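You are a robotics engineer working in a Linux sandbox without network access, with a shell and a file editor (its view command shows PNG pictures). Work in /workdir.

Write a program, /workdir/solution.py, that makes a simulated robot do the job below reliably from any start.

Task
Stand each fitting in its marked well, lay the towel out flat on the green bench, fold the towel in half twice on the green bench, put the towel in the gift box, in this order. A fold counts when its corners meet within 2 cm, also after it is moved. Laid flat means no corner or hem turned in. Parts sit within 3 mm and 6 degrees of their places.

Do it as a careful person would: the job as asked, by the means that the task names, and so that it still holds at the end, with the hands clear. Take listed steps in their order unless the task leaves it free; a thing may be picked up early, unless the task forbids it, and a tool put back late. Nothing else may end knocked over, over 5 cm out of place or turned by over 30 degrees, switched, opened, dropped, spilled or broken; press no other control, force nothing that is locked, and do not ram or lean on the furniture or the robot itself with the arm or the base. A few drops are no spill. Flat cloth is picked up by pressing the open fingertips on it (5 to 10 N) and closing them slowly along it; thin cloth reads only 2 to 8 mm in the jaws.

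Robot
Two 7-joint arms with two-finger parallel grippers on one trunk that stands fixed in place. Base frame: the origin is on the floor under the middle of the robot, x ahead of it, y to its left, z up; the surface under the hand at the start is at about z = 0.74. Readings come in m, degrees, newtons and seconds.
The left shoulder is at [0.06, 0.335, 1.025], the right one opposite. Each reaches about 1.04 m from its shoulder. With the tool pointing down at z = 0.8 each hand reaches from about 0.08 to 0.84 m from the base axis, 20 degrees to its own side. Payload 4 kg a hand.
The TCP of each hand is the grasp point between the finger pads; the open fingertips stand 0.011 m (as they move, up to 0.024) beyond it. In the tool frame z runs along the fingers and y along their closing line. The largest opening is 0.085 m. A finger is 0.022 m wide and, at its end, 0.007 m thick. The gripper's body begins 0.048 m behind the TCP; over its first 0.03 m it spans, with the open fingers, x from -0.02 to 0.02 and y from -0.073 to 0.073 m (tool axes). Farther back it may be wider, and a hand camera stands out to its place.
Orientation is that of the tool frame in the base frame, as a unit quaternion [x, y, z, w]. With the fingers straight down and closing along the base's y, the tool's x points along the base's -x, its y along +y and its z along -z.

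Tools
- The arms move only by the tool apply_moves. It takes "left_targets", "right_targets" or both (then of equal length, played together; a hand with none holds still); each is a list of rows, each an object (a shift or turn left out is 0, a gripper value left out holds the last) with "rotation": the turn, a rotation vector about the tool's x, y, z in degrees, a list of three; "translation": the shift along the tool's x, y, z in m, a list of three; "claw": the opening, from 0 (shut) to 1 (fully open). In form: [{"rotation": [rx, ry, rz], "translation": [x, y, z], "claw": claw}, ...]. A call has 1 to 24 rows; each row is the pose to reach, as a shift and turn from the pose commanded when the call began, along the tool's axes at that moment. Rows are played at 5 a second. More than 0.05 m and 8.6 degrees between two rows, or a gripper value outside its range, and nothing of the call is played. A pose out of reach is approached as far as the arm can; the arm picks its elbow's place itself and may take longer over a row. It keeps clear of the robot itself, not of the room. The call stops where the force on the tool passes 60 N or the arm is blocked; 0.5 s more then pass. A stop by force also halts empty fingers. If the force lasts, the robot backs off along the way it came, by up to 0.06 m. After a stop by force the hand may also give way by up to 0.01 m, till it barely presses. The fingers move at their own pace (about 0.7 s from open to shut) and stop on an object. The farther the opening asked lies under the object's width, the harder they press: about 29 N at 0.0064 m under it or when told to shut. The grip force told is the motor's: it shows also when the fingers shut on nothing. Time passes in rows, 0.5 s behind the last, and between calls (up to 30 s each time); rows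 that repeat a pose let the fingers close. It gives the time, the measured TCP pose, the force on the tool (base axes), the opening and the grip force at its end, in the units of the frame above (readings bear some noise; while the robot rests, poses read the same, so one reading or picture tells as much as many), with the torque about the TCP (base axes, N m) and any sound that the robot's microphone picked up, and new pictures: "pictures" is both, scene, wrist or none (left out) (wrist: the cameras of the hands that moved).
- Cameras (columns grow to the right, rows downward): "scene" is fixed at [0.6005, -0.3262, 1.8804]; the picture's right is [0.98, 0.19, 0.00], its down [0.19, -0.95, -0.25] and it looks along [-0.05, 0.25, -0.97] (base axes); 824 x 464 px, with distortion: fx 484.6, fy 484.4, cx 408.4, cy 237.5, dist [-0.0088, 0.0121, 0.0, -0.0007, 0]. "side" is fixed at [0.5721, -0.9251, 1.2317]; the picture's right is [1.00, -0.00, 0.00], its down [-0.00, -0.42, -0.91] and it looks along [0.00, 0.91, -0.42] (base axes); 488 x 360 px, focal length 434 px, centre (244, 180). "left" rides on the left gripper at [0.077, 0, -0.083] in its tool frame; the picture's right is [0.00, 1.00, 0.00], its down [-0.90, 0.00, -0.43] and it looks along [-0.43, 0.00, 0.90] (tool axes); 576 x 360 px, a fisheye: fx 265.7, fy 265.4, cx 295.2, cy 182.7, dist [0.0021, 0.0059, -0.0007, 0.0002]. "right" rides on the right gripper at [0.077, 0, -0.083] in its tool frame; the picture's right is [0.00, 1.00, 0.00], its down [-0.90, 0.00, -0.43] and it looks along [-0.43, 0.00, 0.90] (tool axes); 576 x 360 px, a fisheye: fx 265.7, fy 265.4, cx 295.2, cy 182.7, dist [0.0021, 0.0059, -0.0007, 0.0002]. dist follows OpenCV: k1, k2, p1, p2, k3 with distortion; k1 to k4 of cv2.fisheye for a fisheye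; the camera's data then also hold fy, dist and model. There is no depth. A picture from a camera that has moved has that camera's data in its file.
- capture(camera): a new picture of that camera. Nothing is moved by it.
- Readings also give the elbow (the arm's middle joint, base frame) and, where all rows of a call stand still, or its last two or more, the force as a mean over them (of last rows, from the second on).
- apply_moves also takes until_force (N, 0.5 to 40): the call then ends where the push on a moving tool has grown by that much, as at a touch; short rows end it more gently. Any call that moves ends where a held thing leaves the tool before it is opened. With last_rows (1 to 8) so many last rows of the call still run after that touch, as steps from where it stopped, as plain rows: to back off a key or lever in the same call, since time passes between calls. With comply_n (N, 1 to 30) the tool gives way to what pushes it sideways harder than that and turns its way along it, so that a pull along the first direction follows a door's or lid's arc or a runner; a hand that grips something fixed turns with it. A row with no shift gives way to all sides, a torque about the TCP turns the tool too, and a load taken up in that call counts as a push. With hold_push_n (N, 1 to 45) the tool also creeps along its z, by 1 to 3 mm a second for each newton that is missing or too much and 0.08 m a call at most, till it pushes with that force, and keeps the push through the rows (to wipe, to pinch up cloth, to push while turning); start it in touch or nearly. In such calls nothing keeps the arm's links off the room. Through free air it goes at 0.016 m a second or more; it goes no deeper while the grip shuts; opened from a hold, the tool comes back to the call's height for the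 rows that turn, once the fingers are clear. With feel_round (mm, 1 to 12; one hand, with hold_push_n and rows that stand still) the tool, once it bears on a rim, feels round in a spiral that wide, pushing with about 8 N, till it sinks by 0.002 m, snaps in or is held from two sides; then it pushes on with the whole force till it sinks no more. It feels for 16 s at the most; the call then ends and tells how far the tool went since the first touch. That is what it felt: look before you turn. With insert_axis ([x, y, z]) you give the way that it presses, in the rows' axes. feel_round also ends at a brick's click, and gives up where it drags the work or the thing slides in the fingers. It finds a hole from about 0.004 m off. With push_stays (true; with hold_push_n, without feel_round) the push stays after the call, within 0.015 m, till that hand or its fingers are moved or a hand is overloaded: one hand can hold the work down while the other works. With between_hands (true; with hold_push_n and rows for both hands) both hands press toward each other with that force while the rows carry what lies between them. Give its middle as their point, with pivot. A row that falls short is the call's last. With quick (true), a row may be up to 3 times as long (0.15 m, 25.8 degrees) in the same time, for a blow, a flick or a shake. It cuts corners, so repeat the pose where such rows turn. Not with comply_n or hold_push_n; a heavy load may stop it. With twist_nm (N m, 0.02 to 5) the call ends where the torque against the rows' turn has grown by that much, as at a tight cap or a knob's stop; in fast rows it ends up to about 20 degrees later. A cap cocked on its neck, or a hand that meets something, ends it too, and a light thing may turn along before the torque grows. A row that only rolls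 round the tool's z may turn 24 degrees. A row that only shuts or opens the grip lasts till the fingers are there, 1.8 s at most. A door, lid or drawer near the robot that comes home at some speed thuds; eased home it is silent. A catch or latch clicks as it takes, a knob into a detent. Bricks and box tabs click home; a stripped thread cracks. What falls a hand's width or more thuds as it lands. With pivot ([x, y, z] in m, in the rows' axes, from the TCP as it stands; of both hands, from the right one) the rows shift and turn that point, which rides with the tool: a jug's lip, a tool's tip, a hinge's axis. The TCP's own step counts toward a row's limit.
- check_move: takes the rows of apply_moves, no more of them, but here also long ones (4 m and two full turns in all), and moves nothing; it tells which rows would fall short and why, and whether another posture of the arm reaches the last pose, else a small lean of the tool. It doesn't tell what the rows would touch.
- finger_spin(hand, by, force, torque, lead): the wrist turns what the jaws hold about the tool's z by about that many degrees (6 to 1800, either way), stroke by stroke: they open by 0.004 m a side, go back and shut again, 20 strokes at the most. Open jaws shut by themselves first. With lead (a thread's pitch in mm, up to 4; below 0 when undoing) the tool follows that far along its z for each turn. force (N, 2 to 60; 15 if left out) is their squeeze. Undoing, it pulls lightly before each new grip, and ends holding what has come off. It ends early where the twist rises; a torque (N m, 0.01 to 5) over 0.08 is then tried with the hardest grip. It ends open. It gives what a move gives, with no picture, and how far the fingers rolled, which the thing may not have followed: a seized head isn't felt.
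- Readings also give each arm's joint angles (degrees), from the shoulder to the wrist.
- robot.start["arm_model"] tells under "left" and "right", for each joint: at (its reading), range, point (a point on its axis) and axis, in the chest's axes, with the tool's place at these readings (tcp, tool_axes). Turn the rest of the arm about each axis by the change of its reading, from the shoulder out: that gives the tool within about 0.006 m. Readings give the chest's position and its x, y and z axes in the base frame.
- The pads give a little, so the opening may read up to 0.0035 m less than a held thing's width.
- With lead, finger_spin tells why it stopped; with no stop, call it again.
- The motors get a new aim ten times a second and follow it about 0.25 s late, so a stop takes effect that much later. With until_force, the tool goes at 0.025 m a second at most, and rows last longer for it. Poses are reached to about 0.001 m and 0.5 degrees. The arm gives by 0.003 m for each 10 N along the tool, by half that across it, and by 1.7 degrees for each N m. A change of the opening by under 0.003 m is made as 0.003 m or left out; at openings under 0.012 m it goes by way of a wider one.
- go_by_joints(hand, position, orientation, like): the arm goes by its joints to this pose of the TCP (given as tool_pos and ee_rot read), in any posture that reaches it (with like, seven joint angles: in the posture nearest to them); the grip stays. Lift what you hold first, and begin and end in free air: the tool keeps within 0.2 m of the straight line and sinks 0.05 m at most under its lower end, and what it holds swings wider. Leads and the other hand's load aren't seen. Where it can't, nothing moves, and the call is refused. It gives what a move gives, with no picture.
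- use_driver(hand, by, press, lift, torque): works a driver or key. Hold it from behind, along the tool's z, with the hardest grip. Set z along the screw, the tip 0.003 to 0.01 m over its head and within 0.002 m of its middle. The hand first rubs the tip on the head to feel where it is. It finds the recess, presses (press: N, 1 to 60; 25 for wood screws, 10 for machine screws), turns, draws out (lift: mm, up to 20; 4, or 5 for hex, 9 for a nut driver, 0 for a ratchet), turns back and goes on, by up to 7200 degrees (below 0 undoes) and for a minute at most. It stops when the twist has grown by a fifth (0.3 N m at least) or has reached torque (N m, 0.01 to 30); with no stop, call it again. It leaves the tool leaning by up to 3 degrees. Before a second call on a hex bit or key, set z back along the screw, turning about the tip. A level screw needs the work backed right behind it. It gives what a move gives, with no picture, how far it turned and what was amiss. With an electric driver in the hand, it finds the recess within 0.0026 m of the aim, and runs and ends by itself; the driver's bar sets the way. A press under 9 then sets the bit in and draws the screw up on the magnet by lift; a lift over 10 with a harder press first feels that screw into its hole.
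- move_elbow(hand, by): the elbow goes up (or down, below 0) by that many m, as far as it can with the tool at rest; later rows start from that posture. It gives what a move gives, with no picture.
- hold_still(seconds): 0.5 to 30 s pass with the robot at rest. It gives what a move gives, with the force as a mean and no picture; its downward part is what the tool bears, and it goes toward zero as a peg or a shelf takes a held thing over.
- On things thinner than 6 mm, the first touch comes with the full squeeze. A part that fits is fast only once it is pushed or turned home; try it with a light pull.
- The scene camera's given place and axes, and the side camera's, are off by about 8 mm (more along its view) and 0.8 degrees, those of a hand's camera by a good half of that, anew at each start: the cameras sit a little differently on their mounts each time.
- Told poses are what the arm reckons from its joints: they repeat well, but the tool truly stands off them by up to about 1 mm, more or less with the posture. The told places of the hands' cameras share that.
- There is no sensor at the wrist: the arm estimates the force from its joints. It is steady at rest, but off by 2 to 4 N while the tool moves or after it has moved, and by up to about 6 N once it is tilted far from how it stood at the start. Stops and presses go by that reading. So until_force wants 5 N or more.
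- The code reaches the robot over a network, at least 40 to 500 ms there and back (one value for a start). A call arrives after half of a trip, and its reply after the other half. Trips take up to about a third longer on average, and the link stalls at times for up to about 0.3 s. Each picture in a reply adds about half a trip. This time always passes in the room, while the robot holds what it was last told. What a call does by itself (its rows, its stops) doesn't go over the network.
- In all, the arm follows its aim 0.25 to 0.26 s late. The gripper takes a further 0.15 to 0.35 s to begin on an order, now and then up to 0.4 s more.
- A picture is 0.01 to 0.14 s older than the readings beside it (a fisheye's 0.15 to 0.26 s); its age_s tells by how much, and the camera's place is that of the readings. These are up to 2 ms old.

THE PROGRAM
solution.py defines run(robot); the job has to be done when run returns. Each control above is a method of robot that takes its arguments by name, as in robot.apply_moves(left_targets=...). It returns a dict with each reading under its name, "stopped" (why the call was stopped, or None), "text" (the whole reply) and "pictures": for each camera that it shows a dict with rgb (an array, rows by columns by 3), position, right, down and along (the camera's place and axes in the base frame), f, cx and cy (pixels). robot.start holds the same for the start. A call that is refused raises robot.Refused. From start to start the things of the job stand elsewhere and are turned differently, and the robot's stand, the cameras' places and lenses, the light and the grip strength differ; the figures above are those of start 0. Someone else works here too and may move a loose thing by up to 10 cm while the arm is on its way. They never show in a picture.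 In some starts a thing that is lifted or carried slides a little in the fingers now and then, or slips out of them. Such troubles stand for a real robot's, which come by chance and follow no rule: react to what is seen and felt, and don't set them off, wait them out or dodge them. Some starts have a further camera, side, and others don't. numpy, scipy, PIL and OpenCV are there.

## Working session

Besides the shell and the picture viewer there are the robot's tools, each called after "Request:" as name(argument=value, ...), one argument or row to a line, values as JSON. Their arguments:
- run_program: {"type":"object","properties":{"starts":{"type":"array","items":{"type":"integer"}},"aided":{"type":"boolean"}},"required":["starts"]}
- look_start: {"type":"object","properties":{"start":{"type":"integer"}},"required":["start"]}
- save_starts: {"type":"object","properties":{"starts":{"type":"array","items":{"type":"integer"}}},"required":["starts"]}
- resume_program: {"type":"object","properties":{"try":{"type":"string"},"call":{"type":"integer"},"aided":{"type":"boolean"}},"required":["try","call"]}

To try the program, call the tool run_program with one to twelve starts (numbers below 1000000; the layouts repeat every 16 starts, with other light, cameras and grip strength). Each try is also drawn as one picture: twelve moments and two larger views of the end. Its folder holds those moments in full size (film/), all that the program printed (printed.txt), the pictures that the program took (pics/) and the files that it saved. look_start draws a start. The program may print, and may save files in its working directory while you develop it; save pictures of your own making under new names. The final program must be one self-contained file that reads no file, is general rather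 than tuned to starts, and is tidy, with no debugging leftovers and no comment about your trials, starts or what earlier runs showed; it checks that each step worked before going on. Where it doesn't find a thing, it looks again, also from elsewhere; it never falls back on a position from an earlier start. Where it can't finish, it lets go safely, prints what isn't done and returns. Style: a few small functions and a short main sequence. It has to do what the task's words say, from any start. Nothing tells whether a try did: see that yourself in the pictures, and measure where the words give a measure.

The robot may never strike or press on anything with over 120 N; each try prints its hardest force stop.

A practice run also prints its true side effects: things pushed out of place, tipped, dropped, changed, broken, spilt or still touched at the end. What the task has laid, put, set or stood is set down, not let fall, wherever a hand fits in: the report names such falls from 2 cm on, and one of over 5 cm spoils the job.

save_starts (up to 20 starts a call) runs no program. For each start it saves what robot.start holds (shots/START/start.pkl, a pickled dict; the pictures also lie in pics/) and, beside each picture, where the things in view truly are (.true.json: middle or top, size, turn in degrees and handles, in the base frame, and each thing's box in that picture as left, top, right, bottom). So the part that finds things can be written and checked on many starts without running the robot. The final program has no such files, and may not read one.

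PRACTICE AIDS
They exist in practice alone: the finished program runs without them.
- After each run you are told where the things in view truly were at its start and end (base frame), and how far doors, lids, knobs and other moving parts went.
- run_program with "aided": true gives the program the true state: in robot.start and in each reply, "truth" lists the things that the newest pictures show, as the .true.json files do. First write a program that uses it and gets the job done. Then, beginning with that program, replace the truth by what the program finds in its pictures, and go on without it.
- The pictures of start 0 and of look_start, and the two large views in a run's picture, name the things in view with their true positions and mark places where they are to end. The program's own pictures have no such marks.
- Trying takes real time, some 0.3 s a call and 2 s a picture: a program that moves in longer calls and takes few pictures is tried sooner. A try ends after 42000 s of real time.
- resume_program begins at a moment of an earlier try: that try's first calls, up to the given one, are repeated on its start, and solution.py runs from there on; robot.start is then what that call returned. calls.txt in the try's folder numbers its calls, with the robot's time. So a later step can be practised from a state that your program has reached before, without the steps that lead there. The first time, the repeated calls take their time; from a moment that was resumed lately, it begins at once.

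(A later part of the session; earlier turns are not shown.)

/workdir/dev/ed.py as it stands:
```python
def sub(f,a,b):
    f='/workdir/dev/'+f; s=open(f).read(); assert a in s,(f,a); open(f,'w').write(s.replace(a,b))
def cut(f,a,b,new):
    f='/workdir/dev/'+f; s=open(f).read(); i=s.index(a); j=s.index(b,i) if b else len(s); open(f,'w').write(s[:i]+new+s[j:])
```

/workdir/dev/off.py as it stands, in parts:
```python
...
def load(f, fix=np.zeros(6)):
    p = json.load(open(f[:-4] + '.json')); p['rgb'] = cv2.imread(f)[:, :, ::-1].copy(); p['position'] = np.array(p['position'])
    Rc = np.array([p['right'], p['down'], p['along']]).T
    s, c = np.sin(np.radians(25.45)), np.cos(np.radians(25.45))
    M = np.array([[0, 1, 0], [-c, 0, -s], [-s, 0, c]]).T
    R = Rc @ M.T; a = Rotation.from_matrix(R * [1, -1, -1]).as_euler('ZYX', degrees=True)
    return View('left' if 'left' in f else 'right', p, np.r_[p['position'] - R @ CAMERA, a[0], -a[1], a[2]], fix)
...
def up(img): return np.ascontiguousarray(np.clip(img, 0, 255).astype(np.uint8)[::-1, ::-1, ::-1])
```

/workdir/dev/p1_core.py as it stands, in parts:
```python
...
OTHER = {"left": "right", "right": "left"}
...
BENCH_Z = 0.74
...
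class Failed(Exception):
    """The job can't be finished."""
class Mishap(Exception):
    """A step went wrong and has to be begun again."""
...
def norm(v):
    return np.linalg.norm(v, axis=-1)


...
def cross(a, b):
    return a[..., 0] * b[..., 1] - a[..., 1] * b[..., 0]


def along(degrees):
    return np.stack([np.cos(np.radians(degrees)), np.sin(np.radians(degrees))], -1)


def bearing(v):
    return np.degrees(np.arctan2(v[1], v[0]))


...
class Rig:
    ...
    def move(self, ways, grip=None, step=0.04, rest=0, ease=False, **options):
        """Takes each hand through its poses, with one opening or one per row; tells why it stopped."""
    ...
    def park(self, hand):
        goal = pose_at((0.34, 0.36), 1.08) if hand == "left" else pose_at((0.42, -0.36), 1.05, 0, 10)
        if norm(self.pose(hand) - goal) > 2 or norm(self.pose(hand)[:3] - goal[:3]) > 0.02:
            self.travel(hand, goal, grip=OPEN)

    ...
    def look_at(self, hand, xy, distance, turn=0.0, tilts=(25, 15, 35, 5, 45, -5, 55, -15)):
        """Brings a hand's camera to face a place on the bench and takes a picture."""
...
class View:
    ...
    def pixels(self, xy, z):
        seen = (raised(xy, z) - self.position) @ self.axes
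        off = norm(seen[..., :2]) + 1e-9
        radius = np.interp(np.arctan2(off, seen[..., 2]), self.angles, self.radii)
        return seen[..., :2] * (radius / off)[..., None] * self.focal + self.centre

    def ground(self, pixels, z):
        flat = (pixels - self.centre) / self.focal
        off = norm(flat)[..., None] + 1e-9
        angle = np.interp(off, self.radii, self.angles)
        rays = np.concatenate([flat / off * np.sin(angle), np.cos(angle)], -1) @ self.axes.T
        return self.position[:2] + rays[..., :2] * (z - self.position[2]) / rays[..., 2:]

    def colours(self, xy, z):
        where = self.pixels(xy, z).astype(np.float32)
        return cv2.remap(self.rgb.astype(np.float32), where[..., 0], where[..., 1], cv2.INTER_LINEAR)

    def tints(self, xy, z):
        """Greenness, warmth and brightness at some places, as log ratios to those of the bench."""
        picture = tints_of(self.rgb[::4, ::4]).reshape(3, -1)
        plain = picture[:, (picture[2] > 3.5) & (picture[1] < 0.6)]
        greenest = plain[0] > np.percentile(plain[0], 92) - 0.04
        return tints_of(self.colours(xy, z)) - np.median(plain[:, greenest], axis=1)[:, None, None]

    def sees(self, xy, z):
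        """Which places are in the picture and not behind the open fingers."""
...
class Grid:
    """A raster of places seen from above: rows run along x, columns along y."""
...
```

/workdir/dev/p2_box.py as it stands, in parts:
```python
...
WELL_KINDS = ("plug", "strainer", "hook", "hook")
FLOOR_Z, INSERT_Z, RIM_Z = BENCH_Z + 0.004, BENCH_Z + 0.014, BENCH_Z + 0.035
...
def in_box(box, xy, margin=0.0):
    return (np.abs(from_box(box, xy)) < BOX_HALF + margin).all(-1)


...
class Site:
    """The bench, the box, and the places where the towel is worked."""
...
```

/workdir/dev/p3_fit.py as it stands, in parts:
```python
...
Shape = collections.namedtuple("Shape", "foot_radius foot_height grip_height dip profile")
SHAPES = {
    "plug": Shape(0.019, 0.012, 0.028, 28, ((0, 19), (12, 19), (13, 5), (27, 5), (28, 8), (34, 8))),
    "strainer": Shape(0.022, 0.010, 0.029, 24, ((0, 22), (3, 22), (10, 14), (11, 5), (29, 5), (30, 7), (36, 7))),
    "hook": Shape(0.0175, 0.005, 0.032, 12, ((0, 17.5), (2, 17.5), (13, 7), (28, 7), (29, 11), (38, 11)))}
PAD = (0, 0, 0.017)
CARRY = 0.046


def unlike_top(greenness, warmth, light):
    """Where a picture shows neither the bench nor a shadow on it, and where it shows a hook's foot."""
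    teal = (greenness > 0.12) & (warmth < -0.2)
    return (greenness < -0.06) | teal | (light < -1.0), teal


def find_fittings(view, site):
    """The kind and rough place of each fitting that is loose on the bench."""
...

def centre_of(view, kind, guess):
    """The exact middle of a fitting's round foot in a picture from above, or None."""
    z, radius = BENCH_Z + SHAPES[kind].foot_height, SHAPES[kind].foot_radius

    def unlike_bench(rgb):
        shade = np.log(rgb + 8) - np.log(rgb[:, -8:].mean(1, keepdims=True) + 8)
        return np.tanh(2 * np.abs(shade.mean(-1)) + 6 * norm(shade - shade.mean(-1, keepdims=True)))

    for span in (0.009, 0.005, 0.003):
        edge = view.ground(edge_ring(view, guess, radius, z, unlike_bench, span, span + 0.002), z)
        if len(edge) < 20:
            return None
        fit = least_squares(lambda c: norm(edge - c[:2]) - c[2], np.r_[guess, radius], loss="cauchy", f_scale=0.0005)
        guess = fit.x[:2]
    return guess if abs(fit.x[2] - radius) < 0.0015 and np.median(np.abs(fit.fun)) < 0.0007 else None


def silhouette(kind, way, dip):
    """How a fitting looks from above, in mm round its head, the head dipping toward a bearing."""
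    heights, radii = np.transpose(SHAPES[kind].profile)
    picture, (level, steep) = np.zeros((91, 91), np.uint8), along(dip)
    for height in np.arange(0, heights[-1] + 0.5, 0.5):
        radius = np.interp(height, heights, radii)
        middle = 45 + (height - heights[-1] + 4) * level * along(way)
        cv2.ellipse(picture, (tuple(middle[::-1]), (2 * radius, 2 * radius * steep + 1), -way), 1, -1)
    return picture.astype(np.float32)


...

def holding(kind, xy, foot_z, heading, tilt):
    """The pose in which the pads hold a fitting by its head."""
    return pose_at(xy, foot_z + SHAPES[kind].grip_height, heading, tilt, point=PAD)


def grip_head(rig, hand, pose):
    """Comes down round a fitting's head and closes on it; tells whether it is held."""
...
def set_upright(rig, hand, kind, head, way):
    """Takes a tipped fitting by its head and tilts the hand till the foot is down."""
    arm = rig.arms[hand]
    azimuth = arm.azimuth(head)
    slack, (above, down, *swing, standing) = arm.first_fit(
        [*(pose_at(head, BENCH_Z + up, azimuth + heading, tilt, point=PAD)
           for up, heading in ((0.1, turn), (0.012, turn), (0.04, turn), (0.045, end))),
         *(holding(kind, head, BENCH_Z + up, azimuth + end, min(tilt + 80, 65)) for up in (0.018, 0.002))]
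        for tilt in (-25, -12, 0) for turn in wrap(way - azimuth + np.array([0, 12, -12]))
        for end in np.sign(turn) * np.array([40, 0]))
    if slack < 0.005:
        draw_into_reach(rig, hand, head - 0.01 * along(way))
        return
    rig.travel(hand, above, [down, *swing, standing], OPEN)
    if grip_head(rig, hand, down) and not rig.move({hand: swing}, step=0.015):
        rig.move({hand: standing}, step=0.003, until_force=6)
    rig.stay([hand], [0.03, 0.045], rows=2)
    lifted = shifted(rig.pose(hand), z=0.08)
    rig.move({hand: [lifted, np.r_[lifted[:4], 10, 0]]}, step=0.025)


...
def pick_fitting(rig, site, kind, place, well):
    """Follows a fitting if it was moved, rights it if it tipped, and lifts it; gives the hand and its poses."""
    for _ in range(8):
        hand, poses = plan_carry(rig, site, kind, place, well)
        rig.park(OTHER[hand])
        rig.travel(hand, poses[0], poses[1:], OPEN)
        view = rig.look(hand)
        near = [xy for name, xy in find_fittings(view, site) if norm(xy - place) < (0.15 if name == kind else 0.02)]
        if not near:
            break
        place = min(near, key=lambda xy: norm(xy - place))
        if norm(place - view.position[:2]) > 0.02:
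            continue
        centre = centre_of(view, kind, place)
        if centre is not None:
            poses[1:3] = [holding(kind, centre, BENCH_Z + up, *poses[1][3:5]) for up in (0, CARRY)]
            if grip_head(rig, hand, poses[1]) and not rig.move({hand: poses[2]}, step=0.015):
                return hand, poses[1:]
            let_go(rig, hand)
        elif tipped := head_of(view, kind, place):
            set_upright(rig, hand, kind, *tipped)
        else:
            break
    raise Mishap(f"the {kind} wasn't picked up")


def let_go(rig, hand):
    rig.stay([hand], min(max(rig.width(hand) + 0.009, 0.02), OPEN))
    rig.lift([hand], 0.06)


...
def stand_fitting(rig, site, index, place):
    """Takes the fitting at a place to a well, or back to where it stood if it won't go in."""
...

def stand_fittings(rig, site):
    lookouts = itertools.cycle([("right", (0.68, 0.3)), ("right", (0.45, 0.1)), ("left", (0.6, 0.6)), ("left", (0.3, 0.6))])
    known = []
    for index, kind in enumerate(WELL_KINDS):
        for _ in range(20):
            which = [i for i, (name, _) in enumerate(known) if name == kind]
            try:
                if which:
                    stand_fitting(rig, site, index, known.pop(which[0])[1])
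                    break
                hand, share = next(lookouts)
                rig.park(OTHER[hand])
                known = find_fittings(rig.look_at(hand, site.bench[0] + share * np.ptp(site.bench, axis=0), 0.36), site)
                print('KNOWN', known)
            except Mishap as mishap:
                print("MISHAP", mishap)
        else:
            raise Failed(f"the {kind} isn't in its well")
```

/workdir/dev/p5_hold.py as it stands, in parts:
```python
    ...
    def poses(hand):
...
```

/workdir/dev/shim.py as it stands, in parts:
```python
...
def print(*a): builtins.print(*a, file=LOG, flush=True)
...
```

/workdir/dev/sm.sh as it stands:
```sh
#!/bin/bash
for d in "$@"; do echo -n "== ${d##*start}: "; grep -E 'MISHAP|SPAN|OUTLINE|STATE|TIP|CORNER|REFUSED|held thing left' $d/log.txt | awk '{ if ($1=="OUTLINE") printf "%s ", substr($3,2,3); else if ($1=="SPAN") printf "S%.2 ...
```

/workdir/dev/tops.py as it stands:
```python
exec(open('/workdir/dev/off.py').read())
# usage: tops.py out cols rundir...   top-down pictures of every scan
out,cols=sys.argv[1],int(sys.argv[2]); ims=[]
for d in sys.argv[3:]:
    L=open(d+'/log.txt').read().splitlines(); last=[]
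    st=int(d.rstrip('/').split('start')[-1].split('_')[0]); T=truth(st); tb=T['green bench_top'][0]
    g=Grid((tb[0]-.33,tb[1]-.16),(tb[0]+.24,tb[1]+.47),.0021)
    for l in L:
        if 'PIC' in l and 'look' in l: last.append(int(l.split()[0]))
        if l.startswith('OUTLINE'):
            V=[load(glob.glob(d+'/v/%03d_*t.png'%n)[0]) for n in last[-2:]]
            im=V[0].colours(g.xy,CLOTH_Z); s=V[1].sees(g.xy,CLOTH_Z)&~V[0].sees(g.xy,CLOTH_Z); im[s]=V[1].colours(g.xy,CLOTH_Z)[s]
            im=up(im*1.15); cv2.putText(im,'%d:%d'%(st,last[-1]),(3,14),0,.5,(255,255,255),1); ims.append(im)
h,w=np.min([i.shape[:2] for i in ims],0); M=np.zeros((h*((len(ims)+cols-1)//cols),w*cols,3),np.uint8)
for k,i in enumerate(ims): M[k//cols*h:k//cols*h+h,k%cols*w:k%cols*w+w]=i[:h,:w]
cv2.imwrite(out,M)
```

View /tmp/o.png

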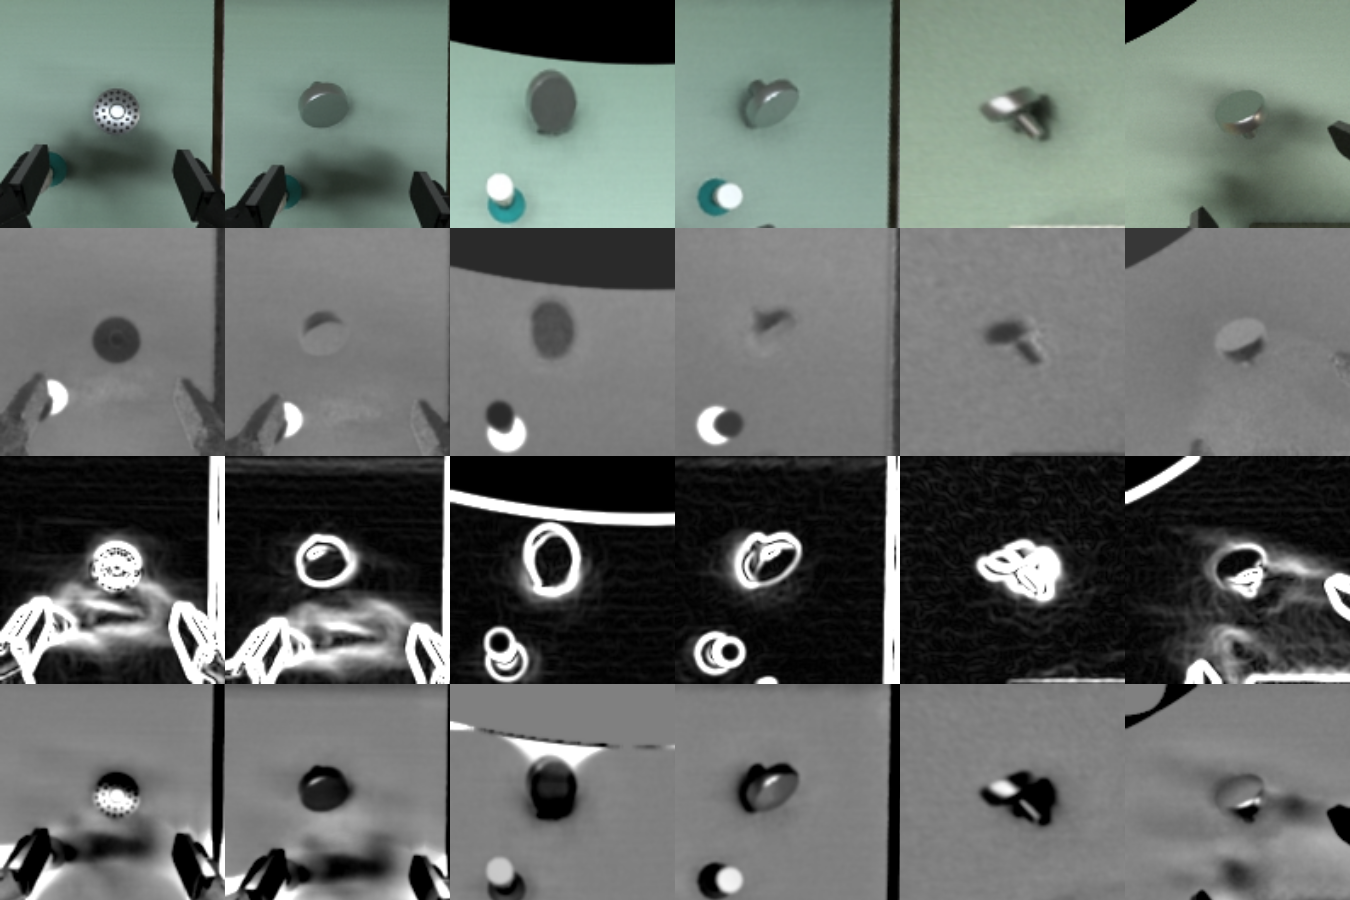

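```bash
cd /workdir; cp dev/p3_fit.py /tmp/p3_old.py; cat > /tmp/e.py <<'E'
exec(open('/workdir/dev/ed.py').read())
sub('p3_fit.py','''Shape(0.022, 0.010, 0.029, 24, ((0, 22), (3, 22), (10, 14), (11, 5), (29, 5), (30, 7), (36, 7)))''','''Shape(0.022, 0.010, 0.029, 34, ((0, 22), (10, 22), (11, 5), (29, 5), (30, 7), (36, 7)))''')
cut('p3_fit.py','def unlike_top','def centre_of','''def find_fittings(view, site, steel="plug"):
    """The kind and rough place of each fitting that is loose on the bench; a dark one is of the kind given."""
    grid, z = Grid(site.bench[0] + 0.012, site.bench[1] - 0.012, 0.0015), BENCH_Z + 0.012
    greenness, warmth, light = view.tints(grid.xy, z)
    unseen = ndimage.binary_dilation(~view.sees(grid.xy, z), iterations=2)
    blocked = in_box(site.box, grid.xy, 0.003) | ndimage.binary_dilation(warmth > 0.6, iterations=4)
    blocked |= in_box(site.box, view.position[:2] + (grid.xy - view.position[:2])
                      * (view.position[2] - RIM_Z) / (view.position[2] - z), 0.003)
    teal = (greenness > 0.12) & (warmth < -0.2)
    odd = ndimage.binary_closing(((greenness < -0.06) | teal | (light < -1.0)) & ~blocked, iterations=2)
    found = []
    for thinnest, smallest in ((4, 0.0004), (2, 0.00012)):
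        labels, count = ndimage.label(ndimage.binary_opening(ndimage.binary_fill_holes(odd), iterations=thinnest))
        for blob in (labels == label for label in range(1, count + 1)):
            place = grid.xy[blob].mean(0)
            if not smallest < blob.sum() * grid.cell ** 2 < 0.004 or unseen[blob].any() \\
                    or any(norm(place - other) < 0.03 for _, other in found):
                continue
            darkest, dark, brightest = np.percentile(light[blob], [10, 30, 95])
            if teal[blob].mean() > 0.08:
                found.append(("hook", (place + grid.xy[blob & teal].mean(0)) / 2))
            elif darkest < -0.15 and brightest > darkest + 0.2 and np.median(greenness[blob]) < -0.05:
                found.append((steel if dark < -0.62 else "strainer", place))
    return found


''')
cut('p3_fit.py','def silhouette','def holding','''def tipped_outline(view, kind, head, way, z):
    """The edges that a tipped fitting shows, in mm round its head, which points toward a bearing."""
    heights, radii = np.transpose(SHAPES[kind].profile) / 1000
    level, steep = along(SHAPES[kind].dip)
    axis, side = np.r_[level * along(way), -steep], np.r_[along(way + 90), 0]
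    ring = along(np.arange(0, 360, 15)) @ [side, np.cross(axis, side)]
    steps = np.linspace(0, heights[-1], 60)[:, None, None]
    points = np.r_[head, BENCH_Z + radii[-1] * level + 0.004 * steep] + (steps - heights[-1] + 0.004) * axis \\
        + np.interp(steps, heights, radii) * ring
    rings = (view.ground(view.pixels(points[..., :2], points[..., 2]), z) - head) * 1000 + 50
    whole, underside = np.zeros((2, 101, 101), np.uint8)
    for picture, parts in ((whole, rings), (underside, rings[:1])):
        for part in parts:
            cv2.fillConvexPoly(picture, np.int32(part[:, ::-1] * 16), 1, shift=4)
    return np.maximum(*(share * ndimage.gaussian_gradient_magnitude(picture.astype(np.float32), 1.0)
                        for share, picture in ((1, whole), (0.6, underside))))


def head_of(view, kind, guess):
    """The place of a tipped fitting's head and its bearing from the foot, or None."""
    grid, z, fits = Grid(guess - 0.08, guess + 0.08, 0.001), BENCH_Z + 0.013, []
    slopes = [ndimage.gaussian_gradient_magnitude(tint, 0.6) for tint in view.tints(grid.xy, z)]
    edges = np.tanh(np.average(slopes, 0, (8, 1, 1)) / 0.012).astype(np.float32)
    for way in range(0, 360, 6):
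        near = guess + 0.012 * along(way)
        match = cv2.matchTemplate(edges, tipped_outline(view, kind, near, way, z), cv2.TM_CCOEFF_NORMED)
        fits.append((match.max(), grid.place(np.unravel_index(match.argmax(), match.shape)) + 0.05, way))
    score, head, way = max(fits, key=lambda fit: fit[0])
    print('HEAD', kind, score, head, way)
    return (head, way) if score > 0.3 else None


''')
E
python3 /tmp/e.py
cat > /tmp/a3.py <<'E'
exec(open('/workdir/dev/off.py').read())
KN={'drain strainer':'strainer'}
def kind(n): return 'strainer' if 'strainer' in n else 'hook' if 'hook' in n else 'plug' if 'plug' in n else None
ims=[]; tot=collections.Counter()
for d in sorted(glob.glob('/workdir/runs/011_*')+glob.glob('/workdir/runs/00[89]_*')):
    if not os.path.exists(d+'/fit.pkl') or not os.path.exists(d+'/log.pkl'): continue
    S=pickle.load(open(d+'/fit.pkl','rb')); log=dict(pickle.load(open(d+'/log.pkl','rb'))); site=Site(S['bench'],S['box'])
    who={int(l.split()[0]):l.split()[2] for l in open(d+'/log.txt') if 'PIC' in l and l[0].isdigit()}
    seen=set()
    for n,w in who.items():
        if not 21<n<=S['call'] or n not in log or w not in('look<look_at','look<pick_fitting'): continue
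        f=glob.glob(d+'/v/%03d_*t.png'%n)[0]; v=load(f,S['fix']['left' if 'left' in f else 'right'])
        T=[t for t in log[n].get('truth') or [] if kind(t['name']) and 'centre' in t and 'tilt' in t and 'well' not in t['name']]
        bx=[t for t in log[n].get('truth') or [] if t['name']=='gift box']
        if bx and norm(np.array(bx[0]['centre'][:2])-site.box[:2])>.01: continue
        key=(tuple((v.position*100).round()),str([t['centre'] for t in T]))
        if key in seen: continue
        seen.add(key)
        F=find_fittings(v,site)
        for k,xy in F:
            m=[t for t in T if norm(np.array(t['centre'][:2])-xy)<.035]
            if not m: print('FP',d[14:],n,k,xy); tot['fp']+=1
            elif k not in [kind(t['name']) for t in m]: print('KIND',d[14:],n,k,m[0]['name'],m[0]['tilt']); tot['kind']+=1
            else: tot['ok']+=1
        for t in T:
            c=np.array(t['centre'][:2])
            if in_box(site.box,c,.03) or not v.sees(c+np.array([[0,0],[.04,0],[-.04,0],[0,.04],[0,-.04]]),.75).all(): continue
            hit=[xy for k,xy in F if norm(xy-c)<.035]
            if not hit: print('MISS',d[14:],n,t['name'],t['tilt'],c,'dist %.2f'%norm(c-v.position[:2])); tot['miss']+=1
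            if hit and w=='look<pick_fitting' and norm(c-v.position[:2])<.04 and t['tilt']>20:
                k=kind(t['name']); print(d[14:],n,t['tilt'],'c',c,'yaw',t['yaw'],'centre_of',centre_of(v,k,hit[0]),end=' '); r=head_of(v,k,hit[0])
                if r:
                    g=Grid(r[0]-.05,r[0]+.0505,.001); im=v.colours(g.xy,BENCH_Z+.013)*1.2; e=tipped_outline(v,k,r[0],r[1],BENCH_Z+.013); im[...,0]+=(e>.3)*90; im[50,50]=255,0,0
                    ims.append(cv2.resize(up(im),(250,250)))
print(tot)
M=np.zeros((250*((len(ims)+5)//6),1500,3),np.uint8)
for k,i in enumerate(ims): M[k//6*250:k//6*250+250,k%6*250:k%6*250+250]=i
cv2.imwrite('/tmp/o.png',M)
E
time python3 /tmp/a3.py 2>&1 | cut -c1-150 | tail -70
```

```text
Traceback (most recent call last):
  File "/tmp/a3.py", line 15, in <module>
    if bx and norm(np.array(bx[0]['centre'][:2])-site.box[:2])>.01: continue
                            ~~~~~^^^^^^^^^^
KeyError: 'centre'
real	0m0.448s
user	0m0.581s
sys	0m0.060s
```

```bash
cd /workdir; sed -i "s/bx\[0\]\['centre'\]/bx[0].get('centre',bx[0].get('top'))/" /tmp/a3.py; time python3 /tmp/a3.py 2>&1 | cut -c1-150 | tail -70
```

```text
Counter()
Traceback (most recent call last):
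  File "/tmp/a3.py", line 38, in <module>
    cv2.imwrite('/tmp/o.png',M)
    ~~~~~~~~~~~^^^^^^^^^^^^^^^^
cv2.error: OpenCV(4.12.0) /io/opencv/modules/imgcodecs/src/loadsave.cpp:1146: error: (-215:Assertion failed) !_img.empty() in function 'imwrite'

real	0m3.106s
user	0m3.010s
sys	0m0.234s
```

View /tmp/o.png

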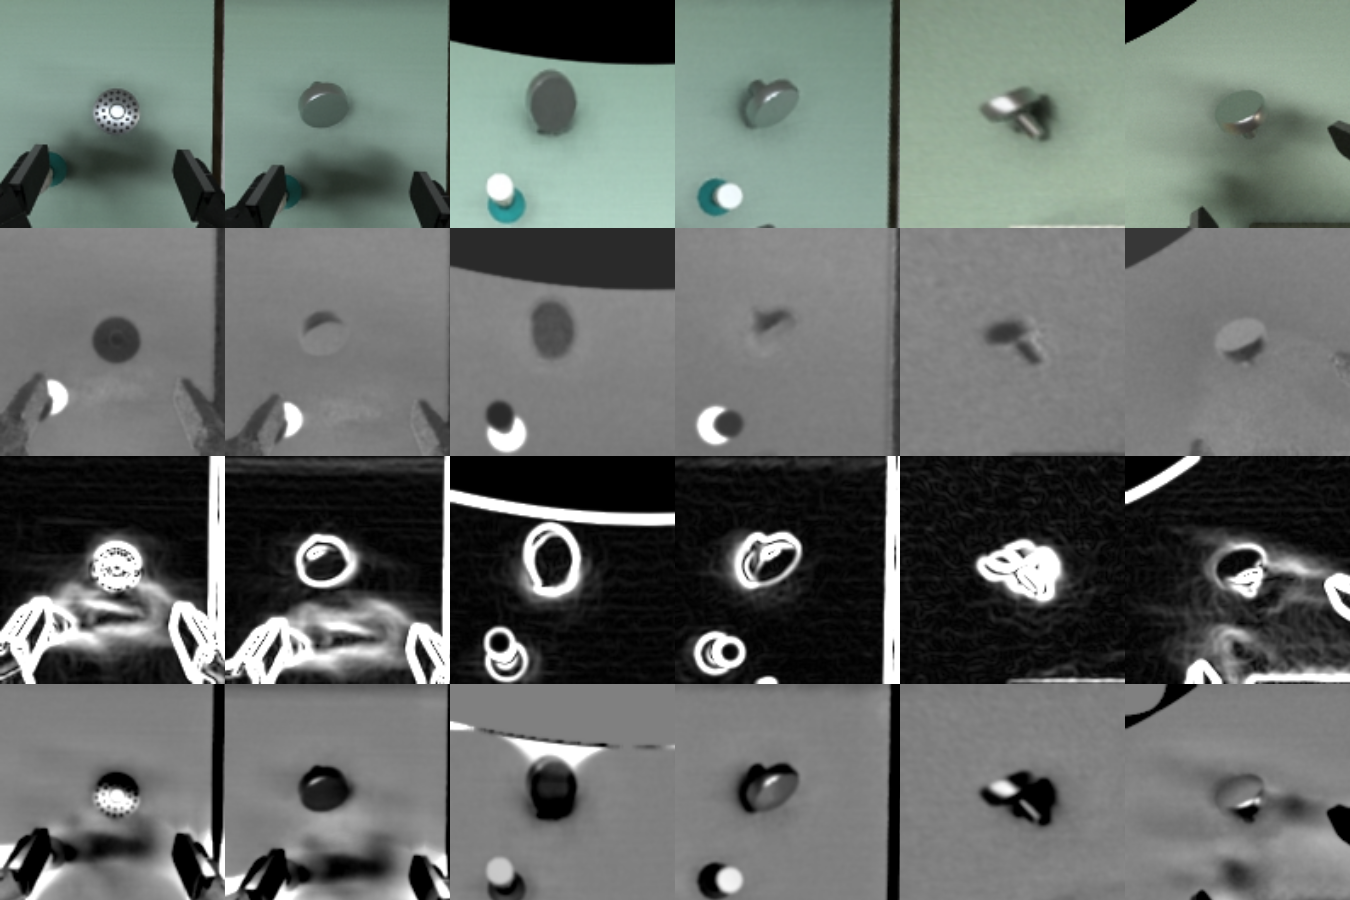

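```bash
cd /workdir; python3 - <<'E'
import pickle
log=dict(pickle.load(open('runs/011_start5/log.pkl','rb')))
for t in log[52]['truth']: print(t)
print(pickle.load(open('runs/011_start5/fit.pkl','rb'))['box'])
E
```

```text
{'name': 'bath plug', 'centre': [0.253, -0.288, 0.761], 'size': [0.038, 0.038, 0.034], 'yaw': 125.0, 'tilt': 0, 'foot_top_z': [0.744, 0.778]}
{'name': 'drain strainer', 'centre': [0.675, -0.331, 0.755], 'size': [0.044, 0.044, 0.036], 'yaw': -57.0, 'tilt': 124, 'foot_top_z': [0.722, 0.788]}
{'name': 'suction hook', 'centre': [0.676, -0.072, 0.759], 'size': [0.035, 0.035, 0.038], 'yaw': -123.0, 'tilt': 0, 'foot_top_z': [0.74, 0.778]}
{'name': 'suction hook', 'centre': [0.585, -0.293, 0.759], 'size': [0.035, 0.035, 0.038], 'yaw': 91.0, 'tilt': 0, 'foot_top_z': [0.74, 0.778]}
{'name': 'towel', 'centre': [0.423, 0.106, 0.763], 'corners': [[0.328, 0.077, 0.749], [0.525, 0.027, 0.753], [0.566, 0.056, 0.748], [0.371, 0.215, 0.755]], 'top_z': 0.805, 'own_corners': [[0.371, 0.215, 0.755], [0.428, 0.147, 0.745], [0.566, 0.056, 0.748], [0.399, 0.171, 0.783]], 'lies_open': 0.24}
{'name': 'green bench', 'top': [0.485, 0.02, 0.74], 'size': [0.93, 0.6], 'yaw': -90.0}
{'name': 'gift box', 'top': [0.345, -0.158, 0.744], 'size': [0.179, 0.242], 'yaw': -90.0}
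{'name': 'gift box', 'centre': [0.345, -0.195, 0.757], 'size': [0.262, 0.25, 0.035], 'yaw': -90.0, 'tilt': 0, 'foot_top_z': [0.74, 0.775]}
{'name': 'banded plush roll', 'centre': [0.535, -0.7, 0.767], 'size': [0.28, 0.054, 0.054], 'yaw': 0.0, 'tilt': 0, 'foot_top_z': [0.74, 0.794]}
[ 0.34571488 -0.19435317 -0.34274556]
```

```bash
cd /workdir; sed -i "s/if t\['name'\]=='gift box'\]/if t['name']=='gift box' and 'centre' in t]/" /tmp/a3.py; time python3 /tmp/a3.py 2>&1 | cut -c1-150 | tail -70
```

```text
KIND 008_start7 30 strainer bath plug 0
FP 011_start0 121 strainer [0.5939 0.1902]
011_start0 123 102 c [ 0.784 -0.102] yaw 112.0 centre_of None HEAD hook 0.66756994 [ 0.7961 -0.0961] 24
011_start0 134 102 c [ 0.726 -0.123] yaw 135.0 centre_of None HEAD hook 0.66613716 [ 0.7349 -0.1129] 48
KIND 011_start10 47 plug drain strainer 124
KIND 011_start10 74 plug drain strainer 124
KIND 011_start10 106 plug drain strainer 124
011_start10 106 124 c [0.668 0.041] yaw -51.0 centre_of None HEAD strainer 0.46204406 [0.6559 0.0415] 198
KIND 011_start11 26 strainer bath plug 0
011_start12 100 102 c [ 0.711 -0.043] yaw 172.0 centre_of None HEAD hook 0.6598155 [ 0.7233 -0.0488] 342
KIND 011_start13 35 plug drain strainer 0
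KIND 011_start13 48 plug drain strainer 0
011_start13 79 102 c [ 0.779 -0.013] yaw -74.0 centre_of None HEAD hook 0.6414355 [ 0.7926 -0.0072] 18
011_start13 90 102 c [ 0.717 -0.034] yaw -38.0 centre_of None HEAD hook 0.66150427 [ 0.7273 -0.0232] 42
011_start13 101 102 c [ 0.663 -0.062] yaw -20.0 centre_of None HEAD hook 0.6544735 [ 0.6701 -0.0482] 60
011_start2 86 102 c [0.594 0.015] yaw 125.0 centre_of None HEAD hook 0.7027289 [0.6077 0.0221] 30
011_start3 106 102 c [ 0.64  -0.142] yaw 31.0 centre_of None HEAD hook 0.51214314 [ 0.654  -0.1408] 0
011_start4 82 102 c [ 0.747 -0.124] yaw -34.0 centre_of None HEAD hook 0.68508565 [ 0.7558 -0.1119] 54
011_start4 93 102 c [ 0.691 -0.137] yaw -9.0 centre_of None HEAD hook 0.6817298 [ 0.6938 -0.1217] 78
FP 011_start4 104 plug [ 0.6755 -0.438 ]
KIND 011_start5 52 plug drain strainer 124
MISS 011_start6 39 suction hook 102 [ 0.749 -0.034] dist 0.07
011_start6 137 102 c [ 0.749 -0.034] yaw 84.0 centre_of None HEAD hook 0.69664335 [ 0.7634 -0.0361] 354
011_start6 148 102 c [ 0.689 -0.062] yaw 131.0 centre_of None HEAD hook 0.6879715 [ 0.7012 -0.055 ] 36
KIND 011_start7 38 strainer bath plug 0
KIND 011_start7 50 strainer bath plug 0
011_start7 108 102 c [0.698 0.126] yaw -42.0 centre_of None HEAD hook 0.70452976 [0.7029 0.139 ] 72
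011_start7 119 102 c [0.632 0.093] yaw -5.0 centre_of None HEAD hook 0.57302964 [0.6341 0.1073] 84
011_start9 73 102 c [ 0.703 -0.123] yaw -54.0 centre_of None HEAD hook 0.61137825 [ 0.717  -0.1256] 354
Counter({'ok': 462, 'kind': 10, 'fp': 2, 'miss': 1})
real	0m48.446s
user	0m42.754s
sys	0m6.666s
```

View /tmp/o.png

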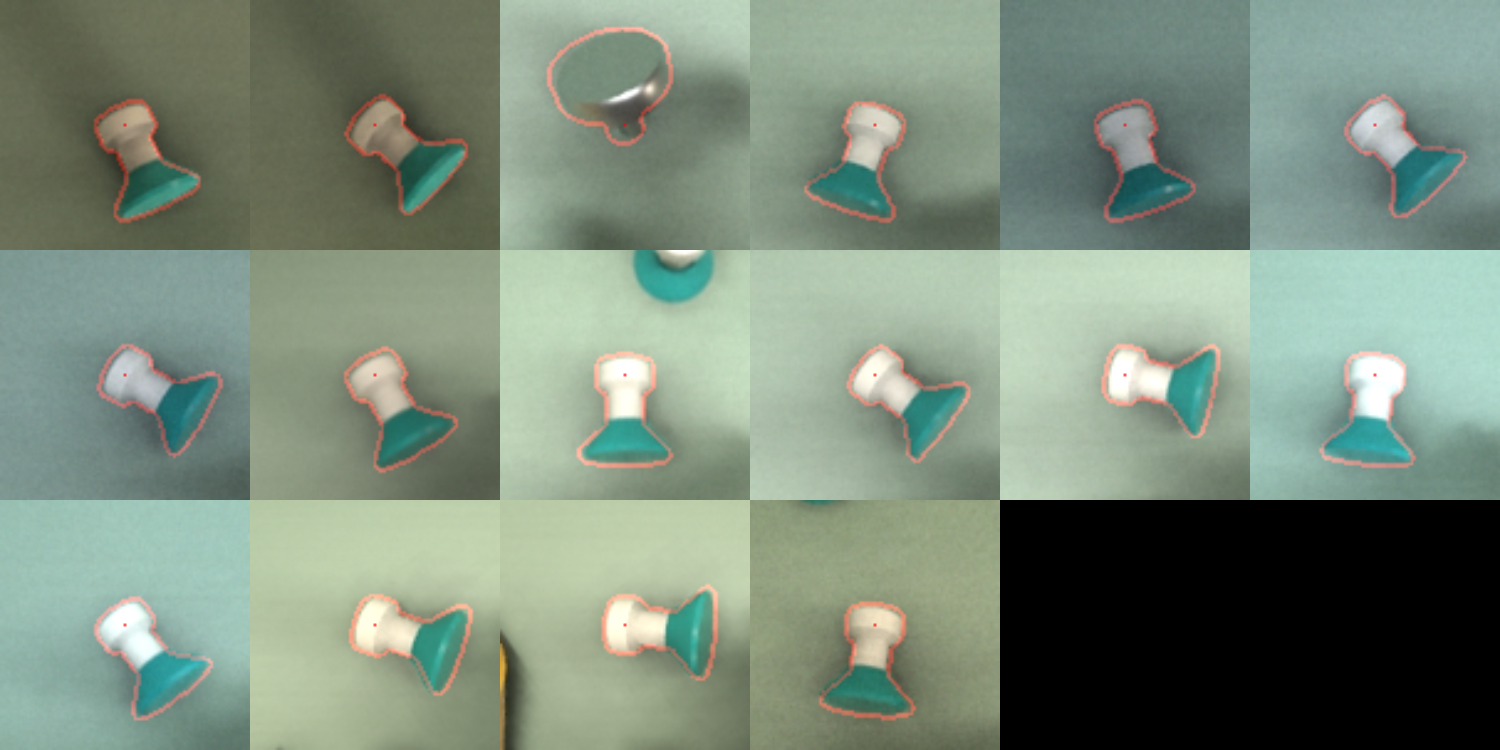

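```bash
cd /workdir; cat > /tmp/e.py <<'E'
exec(open('/workdir/dev/ed.py').read())
cut('p3_fit.py','def find_fittings','def centre_of','''def find_fittings(view, site, kind):
    """The rough places of loose things on the bench that may be a fitting of some kind, the likeliest first."""
    grid, z = Grid(site.bench[0] + 0.012, site.bench[1] - 0.012, 0.0015), BENCH_Z + 0.012
    greenness, warmth, light = view.tints(grid.xy, z)
    unseen = ndimage.binary_dilation(~view.sees(grid.xy, z), iterations=2)
    blocked = in_box(site.box, grid.xy, 0.003) | ndimage.binary_dilation(warmth > 0.6, iterations=4)
    blocked |= in_box(site.box, view.position[:2] + (grid.xy - view.position[:2])
                      * (view.position[2] - RIM_Z) / (view.position[2] - z), 0.003)
    teal = (greenness > 0.12) & (warmth < -0.2)
    odd = ndimage.binary_closing(((greenness < -0.06) | teal | (light < -1.0)) & ~blocked, iterations=2)
    found = []
    for thinnest, smallest in ((4, 0.0004), (2, 0.00012)):
        labels, count = ndimage.label(ndimage.binary_opening(ndimage.binary_fill_holes(odd), iterations=thinnest))
        for blob in (labels == label for label in range(1, count + 1)):
            place = grid.xy[blob].mean(0)
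            known = any(norm(place - other) < 0.03 for *_, other in found)
            if smallest < blob.sum() * grid.cell ** 2 < 0.004 and not unseen[blob].any() and not known:
                darkest, dark, brightest = np.percentile(light[blob], [10, 30, 95])
                if teal[blob].mean() > 0.08:
                    found.append((0, True, (place + grid.xy[blob & teal].mean(0)) / 2))
                elif darkest < -0.15 and brightest > darkest + 0.2 and np.median(greenness[blob]) < -0.05:
                    found.append((dark - thinnest, False, place))
    return [place for _, hook, place in sorted(found, key=lambda entry: entry[0]) if hook == (kind == "hook")]


''')
cut('p3_fit.py','def tipped_outline','def holding','''def edges_of(view, kind, head, way, z):
    """The edges that a fitting shows, in mm round its head; if it is tipped, that points toward a bearing."""
    heights, radii = np.transpose(SHAPES[kind].profile) / 1000
    level, steep = along(-90 if way is None else SHAPES[kind].dip)
    axis, side = np.r_[level * along(way or 0), -steep], np.r_[along((way or 0) + 90), 0]
    steps = np.linspace(0, heights[-1], 60)[:, None, None]
    points = (steps - heights[-1] + 0.004) * axis \\
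        + np.interp(steps, heights, radii) * (along(np.arange(0, 360, 15)) @ [side, np.cross(axis, side)])
    pixels = view.pixels(head + points[..., :2], BENCH_Z + points[..., 2] - points[..., 2].min())
    rings = (view.ground(pixels, z) - head) * 1000 + 50
    whole, upper_end = np.zeros((2, 101, 101), np.uint8)
    for picture, parts in ((whole, rings), (upper_end, rings[-1:] if way is None else rings[:1])):
        for part in parts:
            cv2.fillConvexPoly(picture, np.int32(part[:, ::-1] * 16), 1, shift=4)
    return np.maximum(*(ndimage.gaussian_gradient_magnitude(np.float32(picture), 1) for picture in (whole, 0.6 * upper_end)))


def head_of(view, kind, guess):
    """The place of a fitting's head, and its bearing from the foot if it is tipped."""
    grid, z, fits = Grid(guess - 0.08, guess + 0.08, 0.001), BENCH_Z + 0.013, []
    slopes = [ndimage.gaussian_gradient_magnitude(tint, 0.6) for tint in view.tints(grid.xy, z)]
    edges = np.tanh(np.average(slopes, 0, (8, 1, 1)) / 0.012).astype(np.float32)
    for name, way in itertools.product(("plug", "strainer") if kind == "plug" else (kind,), (None, *range(0, 360, 6))):
        near = guess if way is None else guess + 0.012 * along(way)
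        match = cv2.matchTemplate(edges, edges_of(view, name, near, way, z), cv2.TM_CCOEFF_NORMED)
        fits.append((match.max(), name, grid.place(np.unravel_index(match.argmax(), match.shape)) + 0.05, way))
    score, name, head, way = max(fits, key=lambda fit: fit[0])
    print('HEAD', kind, name, score, head, way)
    if score < 0.33 or name != kind:
        raise Mishap(f"that isn't the {kind}")
    return head, way


''')
sub('p3_fit.py','''for up, heading in ((0.1, turn), (0.012, turn), (0.04, turn), (0.045, end))),''','''for up, heading in ((0.1, turn), (0.007 - 0.00018 * tilt, turn), (0.04, turn), (0.045, end))),''')
cut('p3_fit.py','''        near = [xy for name''','''    raise Mishap(f"the {kind} wasn't picked''','''        near = [xy for xy in find_fittings(view, site, kind) if norm(xy - place) < 0.15]
        if not near:
            break
        place = min(near, key=lambda xy: norm(xy - place))
        if norm(place - view.position[:2]) > 0.02:
            continue
        centre = centre_of(view, kind, place)
        head, way = head_of(view, kind, place) if centre is None else (centre, None)
        if way is not None:
            set_upright(rig, hand, kind, head, way)
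            continue
        poses[1:3] = [holding(kind, head, BENCH_Z + up, *poses[1][3:5]) for up in (0, CARRY)]
        if grip_head(rig, hand, poses[1]) and not rig.move({hand: poses[2]}, step=0.015):
            return hand, poses[1:]
        let_go(rig, hand)
''')
cut('p3_fit.py','def stand_fittings',None,'''def stand_fittings(rig, site):
    for index, kind in enumerate(WELL_KINDS):
        tried = 0
        for hand, share in LOOKOUTS * 4:
            try:
                rig.park(OTHER[hand])
                places = find_fittings(rig.look_at(hand, site.bench[0] + share * np.ptp(site.bench, axis=0), 0.36), site, kind)
                print('KNOWN', kind, places)
                if places:
                    stand_fitting(rig, site, index, places[tried % len(places)])
                    break
            except Mishap as mishap:
                print("MISHAP", mishap)
                tried += 1
        else:
            raise Failed(f"the {kind} isn't in its well")
''')
sub('p3_fit.py','''CARRY = 0.046
''','''CARRY = 0.046
LOOKOUTS = (("right", (0.72, 0.25)), ("right", (0.45, 0.1)), ("left", (0.6, 0.6)), ("right", (0.8, 0.1)), ("left", (0.3, 0.6)))
''')
E
python3 /tmp/e.py
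cat > /tmp/a3.py <<'E'
exec(open('/workdir/dev/off.py').read())
def kind(n): return 'strainer' if 'strainer' in n else 'hook' if 'hook' in n else 'plug' if 'plug' in n else None
P=print
for d in sorted(glob.glob('/workdir/runs/011_*')):
    S=pickle.load(open(d+'/fit.pkl','rb')); log=dict(pickle.load(open(d+'/log.pkl','rb'))); site=Site(S['bench'],S['box'])
    who={int(l.split()[0]):l.split()[2] for l in open(d+'/log.txt') if 'PIC' in l and l[0].isdigit()}
    done=set()
    for n,w in who.items():
        if not 21<n<=S['call'] or n not in log or w not in('look<pick_fitting',): continue
        f=glob.glob(d+'/v/%03d_*t.png'%n)[0]; v=load(f,S['fix']['left' if 'left' in f else 'right'])
        T=[t for t in log[n].get('truth') or [] if kind(t['name']) and 'tilt' in t and norm(np.array(t['centre'][:2])-v.position[:2])<.06]
        for t in T:
            k=kind(t['name']); c=np.array(t['centre'][:2])
            if (k,t['tilt']>20) in done: continue
            done.add((k,t['tilt']>20))
            hit=[xy for xy in find_fittings(v,site,k) if norm(xy-c)<.03]
            if not hit: P('MISS',d[14:],n,k); continue
            P(d[14:],n,t['tilt'],c,end=' ')
            try: head_of(v,'plug' if k=='strainer' else k,hit[0])
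            except Mishap: pass
E
python3 /tmp/a3.py | cut -c1-120
```

```text
011_start0 26 0 [ 0.761 -0.069] HEAD hook hook 0.6494301 [ 0.7596 -0.0686] None
011_start0 38 0 [0.707 0.07 ] HEAD plug plug 0.6706348 [0.7062 0.0695] None
011_start0 70 0 [ 0.673 -0.189] HEAD plug strainer 0.55286217 [ 0.6713 -0.1891] None
011_start0 110 102 [ 0.835 -0.09 ] HEAD hook hook 0.518764 [ 0.8472 -0.0946] 342
011_start10 26 0 [ 0.723 -0.073] HEAD hook hook 0.74924666 [ 0.723  -0.0726] None
011_start10 35 0 [0.688 0.052] HEAD plug strainer 0.55645275 [0.6877 0.0517] None
011_start10 49 0 [ 0.622 -0.223] HEAD plug plug 0.64578515 [ 0.6227 -0.2232] None
011_start10 106 124 [0.668 0.041] HEAD plug plug 0.47482258 [0.6589 0.0365] 216
011_start11 28 0 [0.516 0.043] HEAD plug plug 0.70947635 [0.5163 0.0438] None
011_start11 44 0 [0.625 0.014] HEAD plug strainer 0.5813111 [0.6253 0.0142] None
011_start11 60 0 [ 0.688 -0.246] HEAD hook hook 0.75477004 [ 0.6883 -0.2456] None
011_start12 25 0 [ 0.651 -0.022] HEAD hook hook 0.69698864 [ 0.6495 -0.0222] None
011_start12 40 0 [ 0.579 -0.004] HEAD plug plug 0.59253484 [ 0.5767 -0.0031] None
011_start12 70 0 [ 0.645 -0.202] HEAD plug strainer 0.5068359 [ 0.6437 -0.2023] None
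011_start12 100 102 [ 0.711 -0.043] HEAD hook hook 0.6598155 [ 0.7233 -0.0488] 342
011_start13 26 0 [0.68  0.005] HEAD hook hook 0.69301176 [0.6794 0.0062] None
011_start13 35 0 [ 0.629 -0.171] HEAD plug plug 0.57650703 [ 0.6286 -0.1707] None
011_start13 63 0 [0.663 0.081] HEAD plug strainer 0.5243327 [0.6633 0.081 ] None
011_start13 79 102 [ 0.779 -0.013] HEAD hook hook 0.6414355 [ 0.7926 -0.0072] 18
011_start2 26 0 [ 0.539 -0.009] HEAD hook hook 0.6556639 [ 0.5397 -0.0095] None
011_start2 40 0 [ 0.533 -0.138] HEAD plug strainer 0.49498487 [ 0.5338 -0.1384] None
011_start2 56 0 [ 0.523 -0.317] HEAD plug plug 0.612051 [ 0.5232 -0.318 ] None
011_start2 86 102 [0.594 0.015] HEAD hook hook 0.7027289 [0.6077 0.0221] 30
011_start3 26 0 [ 0.574 -0.153] HEAD hook hook 0.71028143 [ 0.5743 -0.1516] None
011_start3 39 0 [ 0.576 -0.017] HEAD plug plug 0.5018549 [ 0.5903 -0.0177] 354
011_start3 54 0 [ 0.545 -0.243] HEAD plug plug 0.64677274 [ 0.5452 -0.2424] None
011_start3 106 102 [ 0.64  -0.142] HEAD hook hook 0.51214314 [ 0.654  -0.1408] 0
011_start4 26 0 [ 0.7  -0.19] HEAD hook hook 0.75653905 [ 0.6998 -0.1897] None
011_start4 39 0 [0.692 0.077] HEAD plug plug 0.7178765 [0.6915 0.0776] None
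011_start4 67 0 [ 0.64  -0.077] HEAD plug strainer 0.56587696 [ 0.6398 -0.0765] None
011_start4 82 102 [ 0.747 -0.124] HEAD hook hook 0.68508565 [ 0.7558 -0.1119] 54
011_start5 26 0 [ 0.57  -0.116] HEAD plug plug 0.6490769 [ 0.5697 -0.1158] None
011_start5 41 0 [ 0.643 -0.358] HEAD plug strainer 0.52848184 [ 0.6429 -0.358 ] None
011_start5 50 124 [ 0.675 -0.331] HEAD plug strainer 0.5767518 [ 0.6862 -0.3347] 6
011_start6 27 0 [ 0.667 -0.018] HEAD hook hook 0.572846 [ 0.6672 -0.0192] None
011_start6 39 0 [0.752 0.04 ] HEAD plug strainer 0.55783135 [0.7515 0.0388] None
011_start6 51 0 [ 0.736 -0.154] HEAD plug plug 0.70434654 [ 0.7355 -0.1544] None
011_start6 137 102 [ 0.749 -0.034] HEAD hook hook 0.69664335 [ 0.7634 -0.0361] 354
011_start7 26 0 [0.669 0.057] HEAD hook hook 0.733412 [0.6693 0.0565] None
011_start7 38 0 [ 0.712 -0.037] HEAD plug strainer 0.5806988 [ 0.7123 -0.0373] None
011_start7 52 0 [0.589 0.092] HEAD plug plug 0.73444974 [0.5891 0.0923] None
011_start7 108 102 [0.698 0.126] HEAD hook hook 0.70452976 [0.7029 0.139 ] 72
011_start9 26 0 [ 0.628 -0.112] HEAD hook hook 0.6169035 [ 0.6288 -0.1119] None
011_start9 43 0 [ 0.606 -0.322] HEAD plug plug 0.58408076 [ 0.6057 -0.3221] None
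011_start9 58 0 [ 0.675 -0.25 ] HEAD plug strainer 0.5329238 [ 0.6751 -0.2502] None
011_start9 73 102 [ 0.703 -0.123] HEAD hook hook 0.61137825 [ 0.717  -0.1256] 354
```

```bash
cd /workdir; bash dev/sm.sh runs/011_start{0,2,3,4,5,6,7,9,10,11,12,13} | cut -c1-420; python3 dev/tops.py /tmp/o.png 6 runs/011_start{7,9,5}
```

```text
== 0: T T [the strainer wasn't picked up] [the hook wasn't picked up] <fit 161> .19 T S0.23 S0.20 S0.38 S0.39 .66 C C .95 C C .99 <flat 353> .51 <fold1 378> .27 <fold2 397> .27 
== 2: T T <fit 127> .18 T S0.21 [a move would leave an arm no room] .29 T S0.41 .58 C C .96 <flat 251> .50 <fold1 276> .25 <fold2 296> .26 
== 3: T T [the plug didn't get into its well] <fit 147> .18 T S0.19 S0.24 S0.42 .54 T S0.32 S0.32 S0.36 S0.34 .52 T S0.42 .52 T S0.39 S0.36 S0.37 S0.37 .56 
== 4: T T <fit 138> .19 T [the hanging corner wasn't caught] .18 T S0.18 [a move would leave an arm no room] .22 T S0.43 .58 C C .94 T C .93 C C .98 T C .94 C C .99 T S0.36 [a move would leave an arm no room] .21 T S0.24 [a move would leave an arm no room] .28 
== 5: {slip 46 pick_fitting<stand_fitting} [the strainer wasn't picked up] <fit 99> .22 T S0.44 .62 T S0.40 S0.39 S0.38 S0.37 .57 T S0.37 S0.33 S0.42 .59 C C .53 T S0.43 .58 T S0.44 .42 T {slip 443 pinch<pinch_tip} S0.39 [a move would leave an arm no room] .23 T S0.31 S0.39 S0.41 .59 
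== 6: T T {slip 57 stand_fitting<stand_fittings} [the plug didn't get into its well] [the strainer didn't get into its well] <fit 176> .20 T S0.28 [a move would leave an arm no room] .20 T S0.26 [a move would leave an arm no room] .21 T S0.24 [a move would leave an arm no room] .20 T S0.28 [the towel left a hand] .32 T S0.43 .41 T {slip 398 pinch<pinch_tip} C [a move would leave an arm no room] .40 T {slip 419 pinch<
== 7: T T [the strainer didn't get into its well] <fit 172> .19 T S0.45 .43 T [a move would leave an arm no room] .41 T S0.44 .40 C T .82 C T {slip 302 pinch<pinch_tip} .87 C T .83 C T .79 C T .83 T S0.34 S0.39 S0.38 S0.39 .49 
== 9: T T <fit 118> .18 T S0.22 S0.38 S0.38 S0.39 .56 C C .60 C C .60 T C .62 C C .97 T S0.37 S0.36 S0.39 .60 C T .87 T S0.44 .60 
== 10: T T [the strainer wasn't picked up] <fit 116> .22 T S0.17 S0.28 S0.35 S0.40 .51 C C .91 T S0.39 S0.35 S0.38 S0.37 .52 T {slip 367 pinch<pinch_tip} C .88 T S0.38 S0.40 .61 C C .97 C C .99 <flat 519> .50 <fold1 545> .26 <fold2 564> .26 
== 11: <fit 90> .22 T S0.45 .42 T [a move would leave an arm no room] .49 T S0.44 .42 T S0.43 .32 T S0.43 .37 T {slip 255 pinch<pinch_tip} S0.44 .39 T S0.40 S0.39 S0.37 S0.37 .64 C C .97 C C [the pinch took no cloth] .96 T C .91 T C .93 
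== 12: T T {slip 105 draw_into_reach<set_upright} [the hook wasn't picked up] <fit 128> .18 T S0.22 [a move would leave an arm no room] .31 T S0.41 .47 C C .98 <flat 250> .51 <fold1 275> .26 <fold2 295> .27 
== 13: T T [the hook didn't get into its well] <fit 166> .18 T S0.25 [a move would leave an arm no room] .19 T S0.31 [a move would leave an arm no room] .27 T S0.30 S0.36 S0.38 S0.39 .48 C T {slip 373 pinch<pinch_tip} .79 C T .84 C C .97 <flat 447> .50 <fold1 472> .25 <fold2 491> .27 
```

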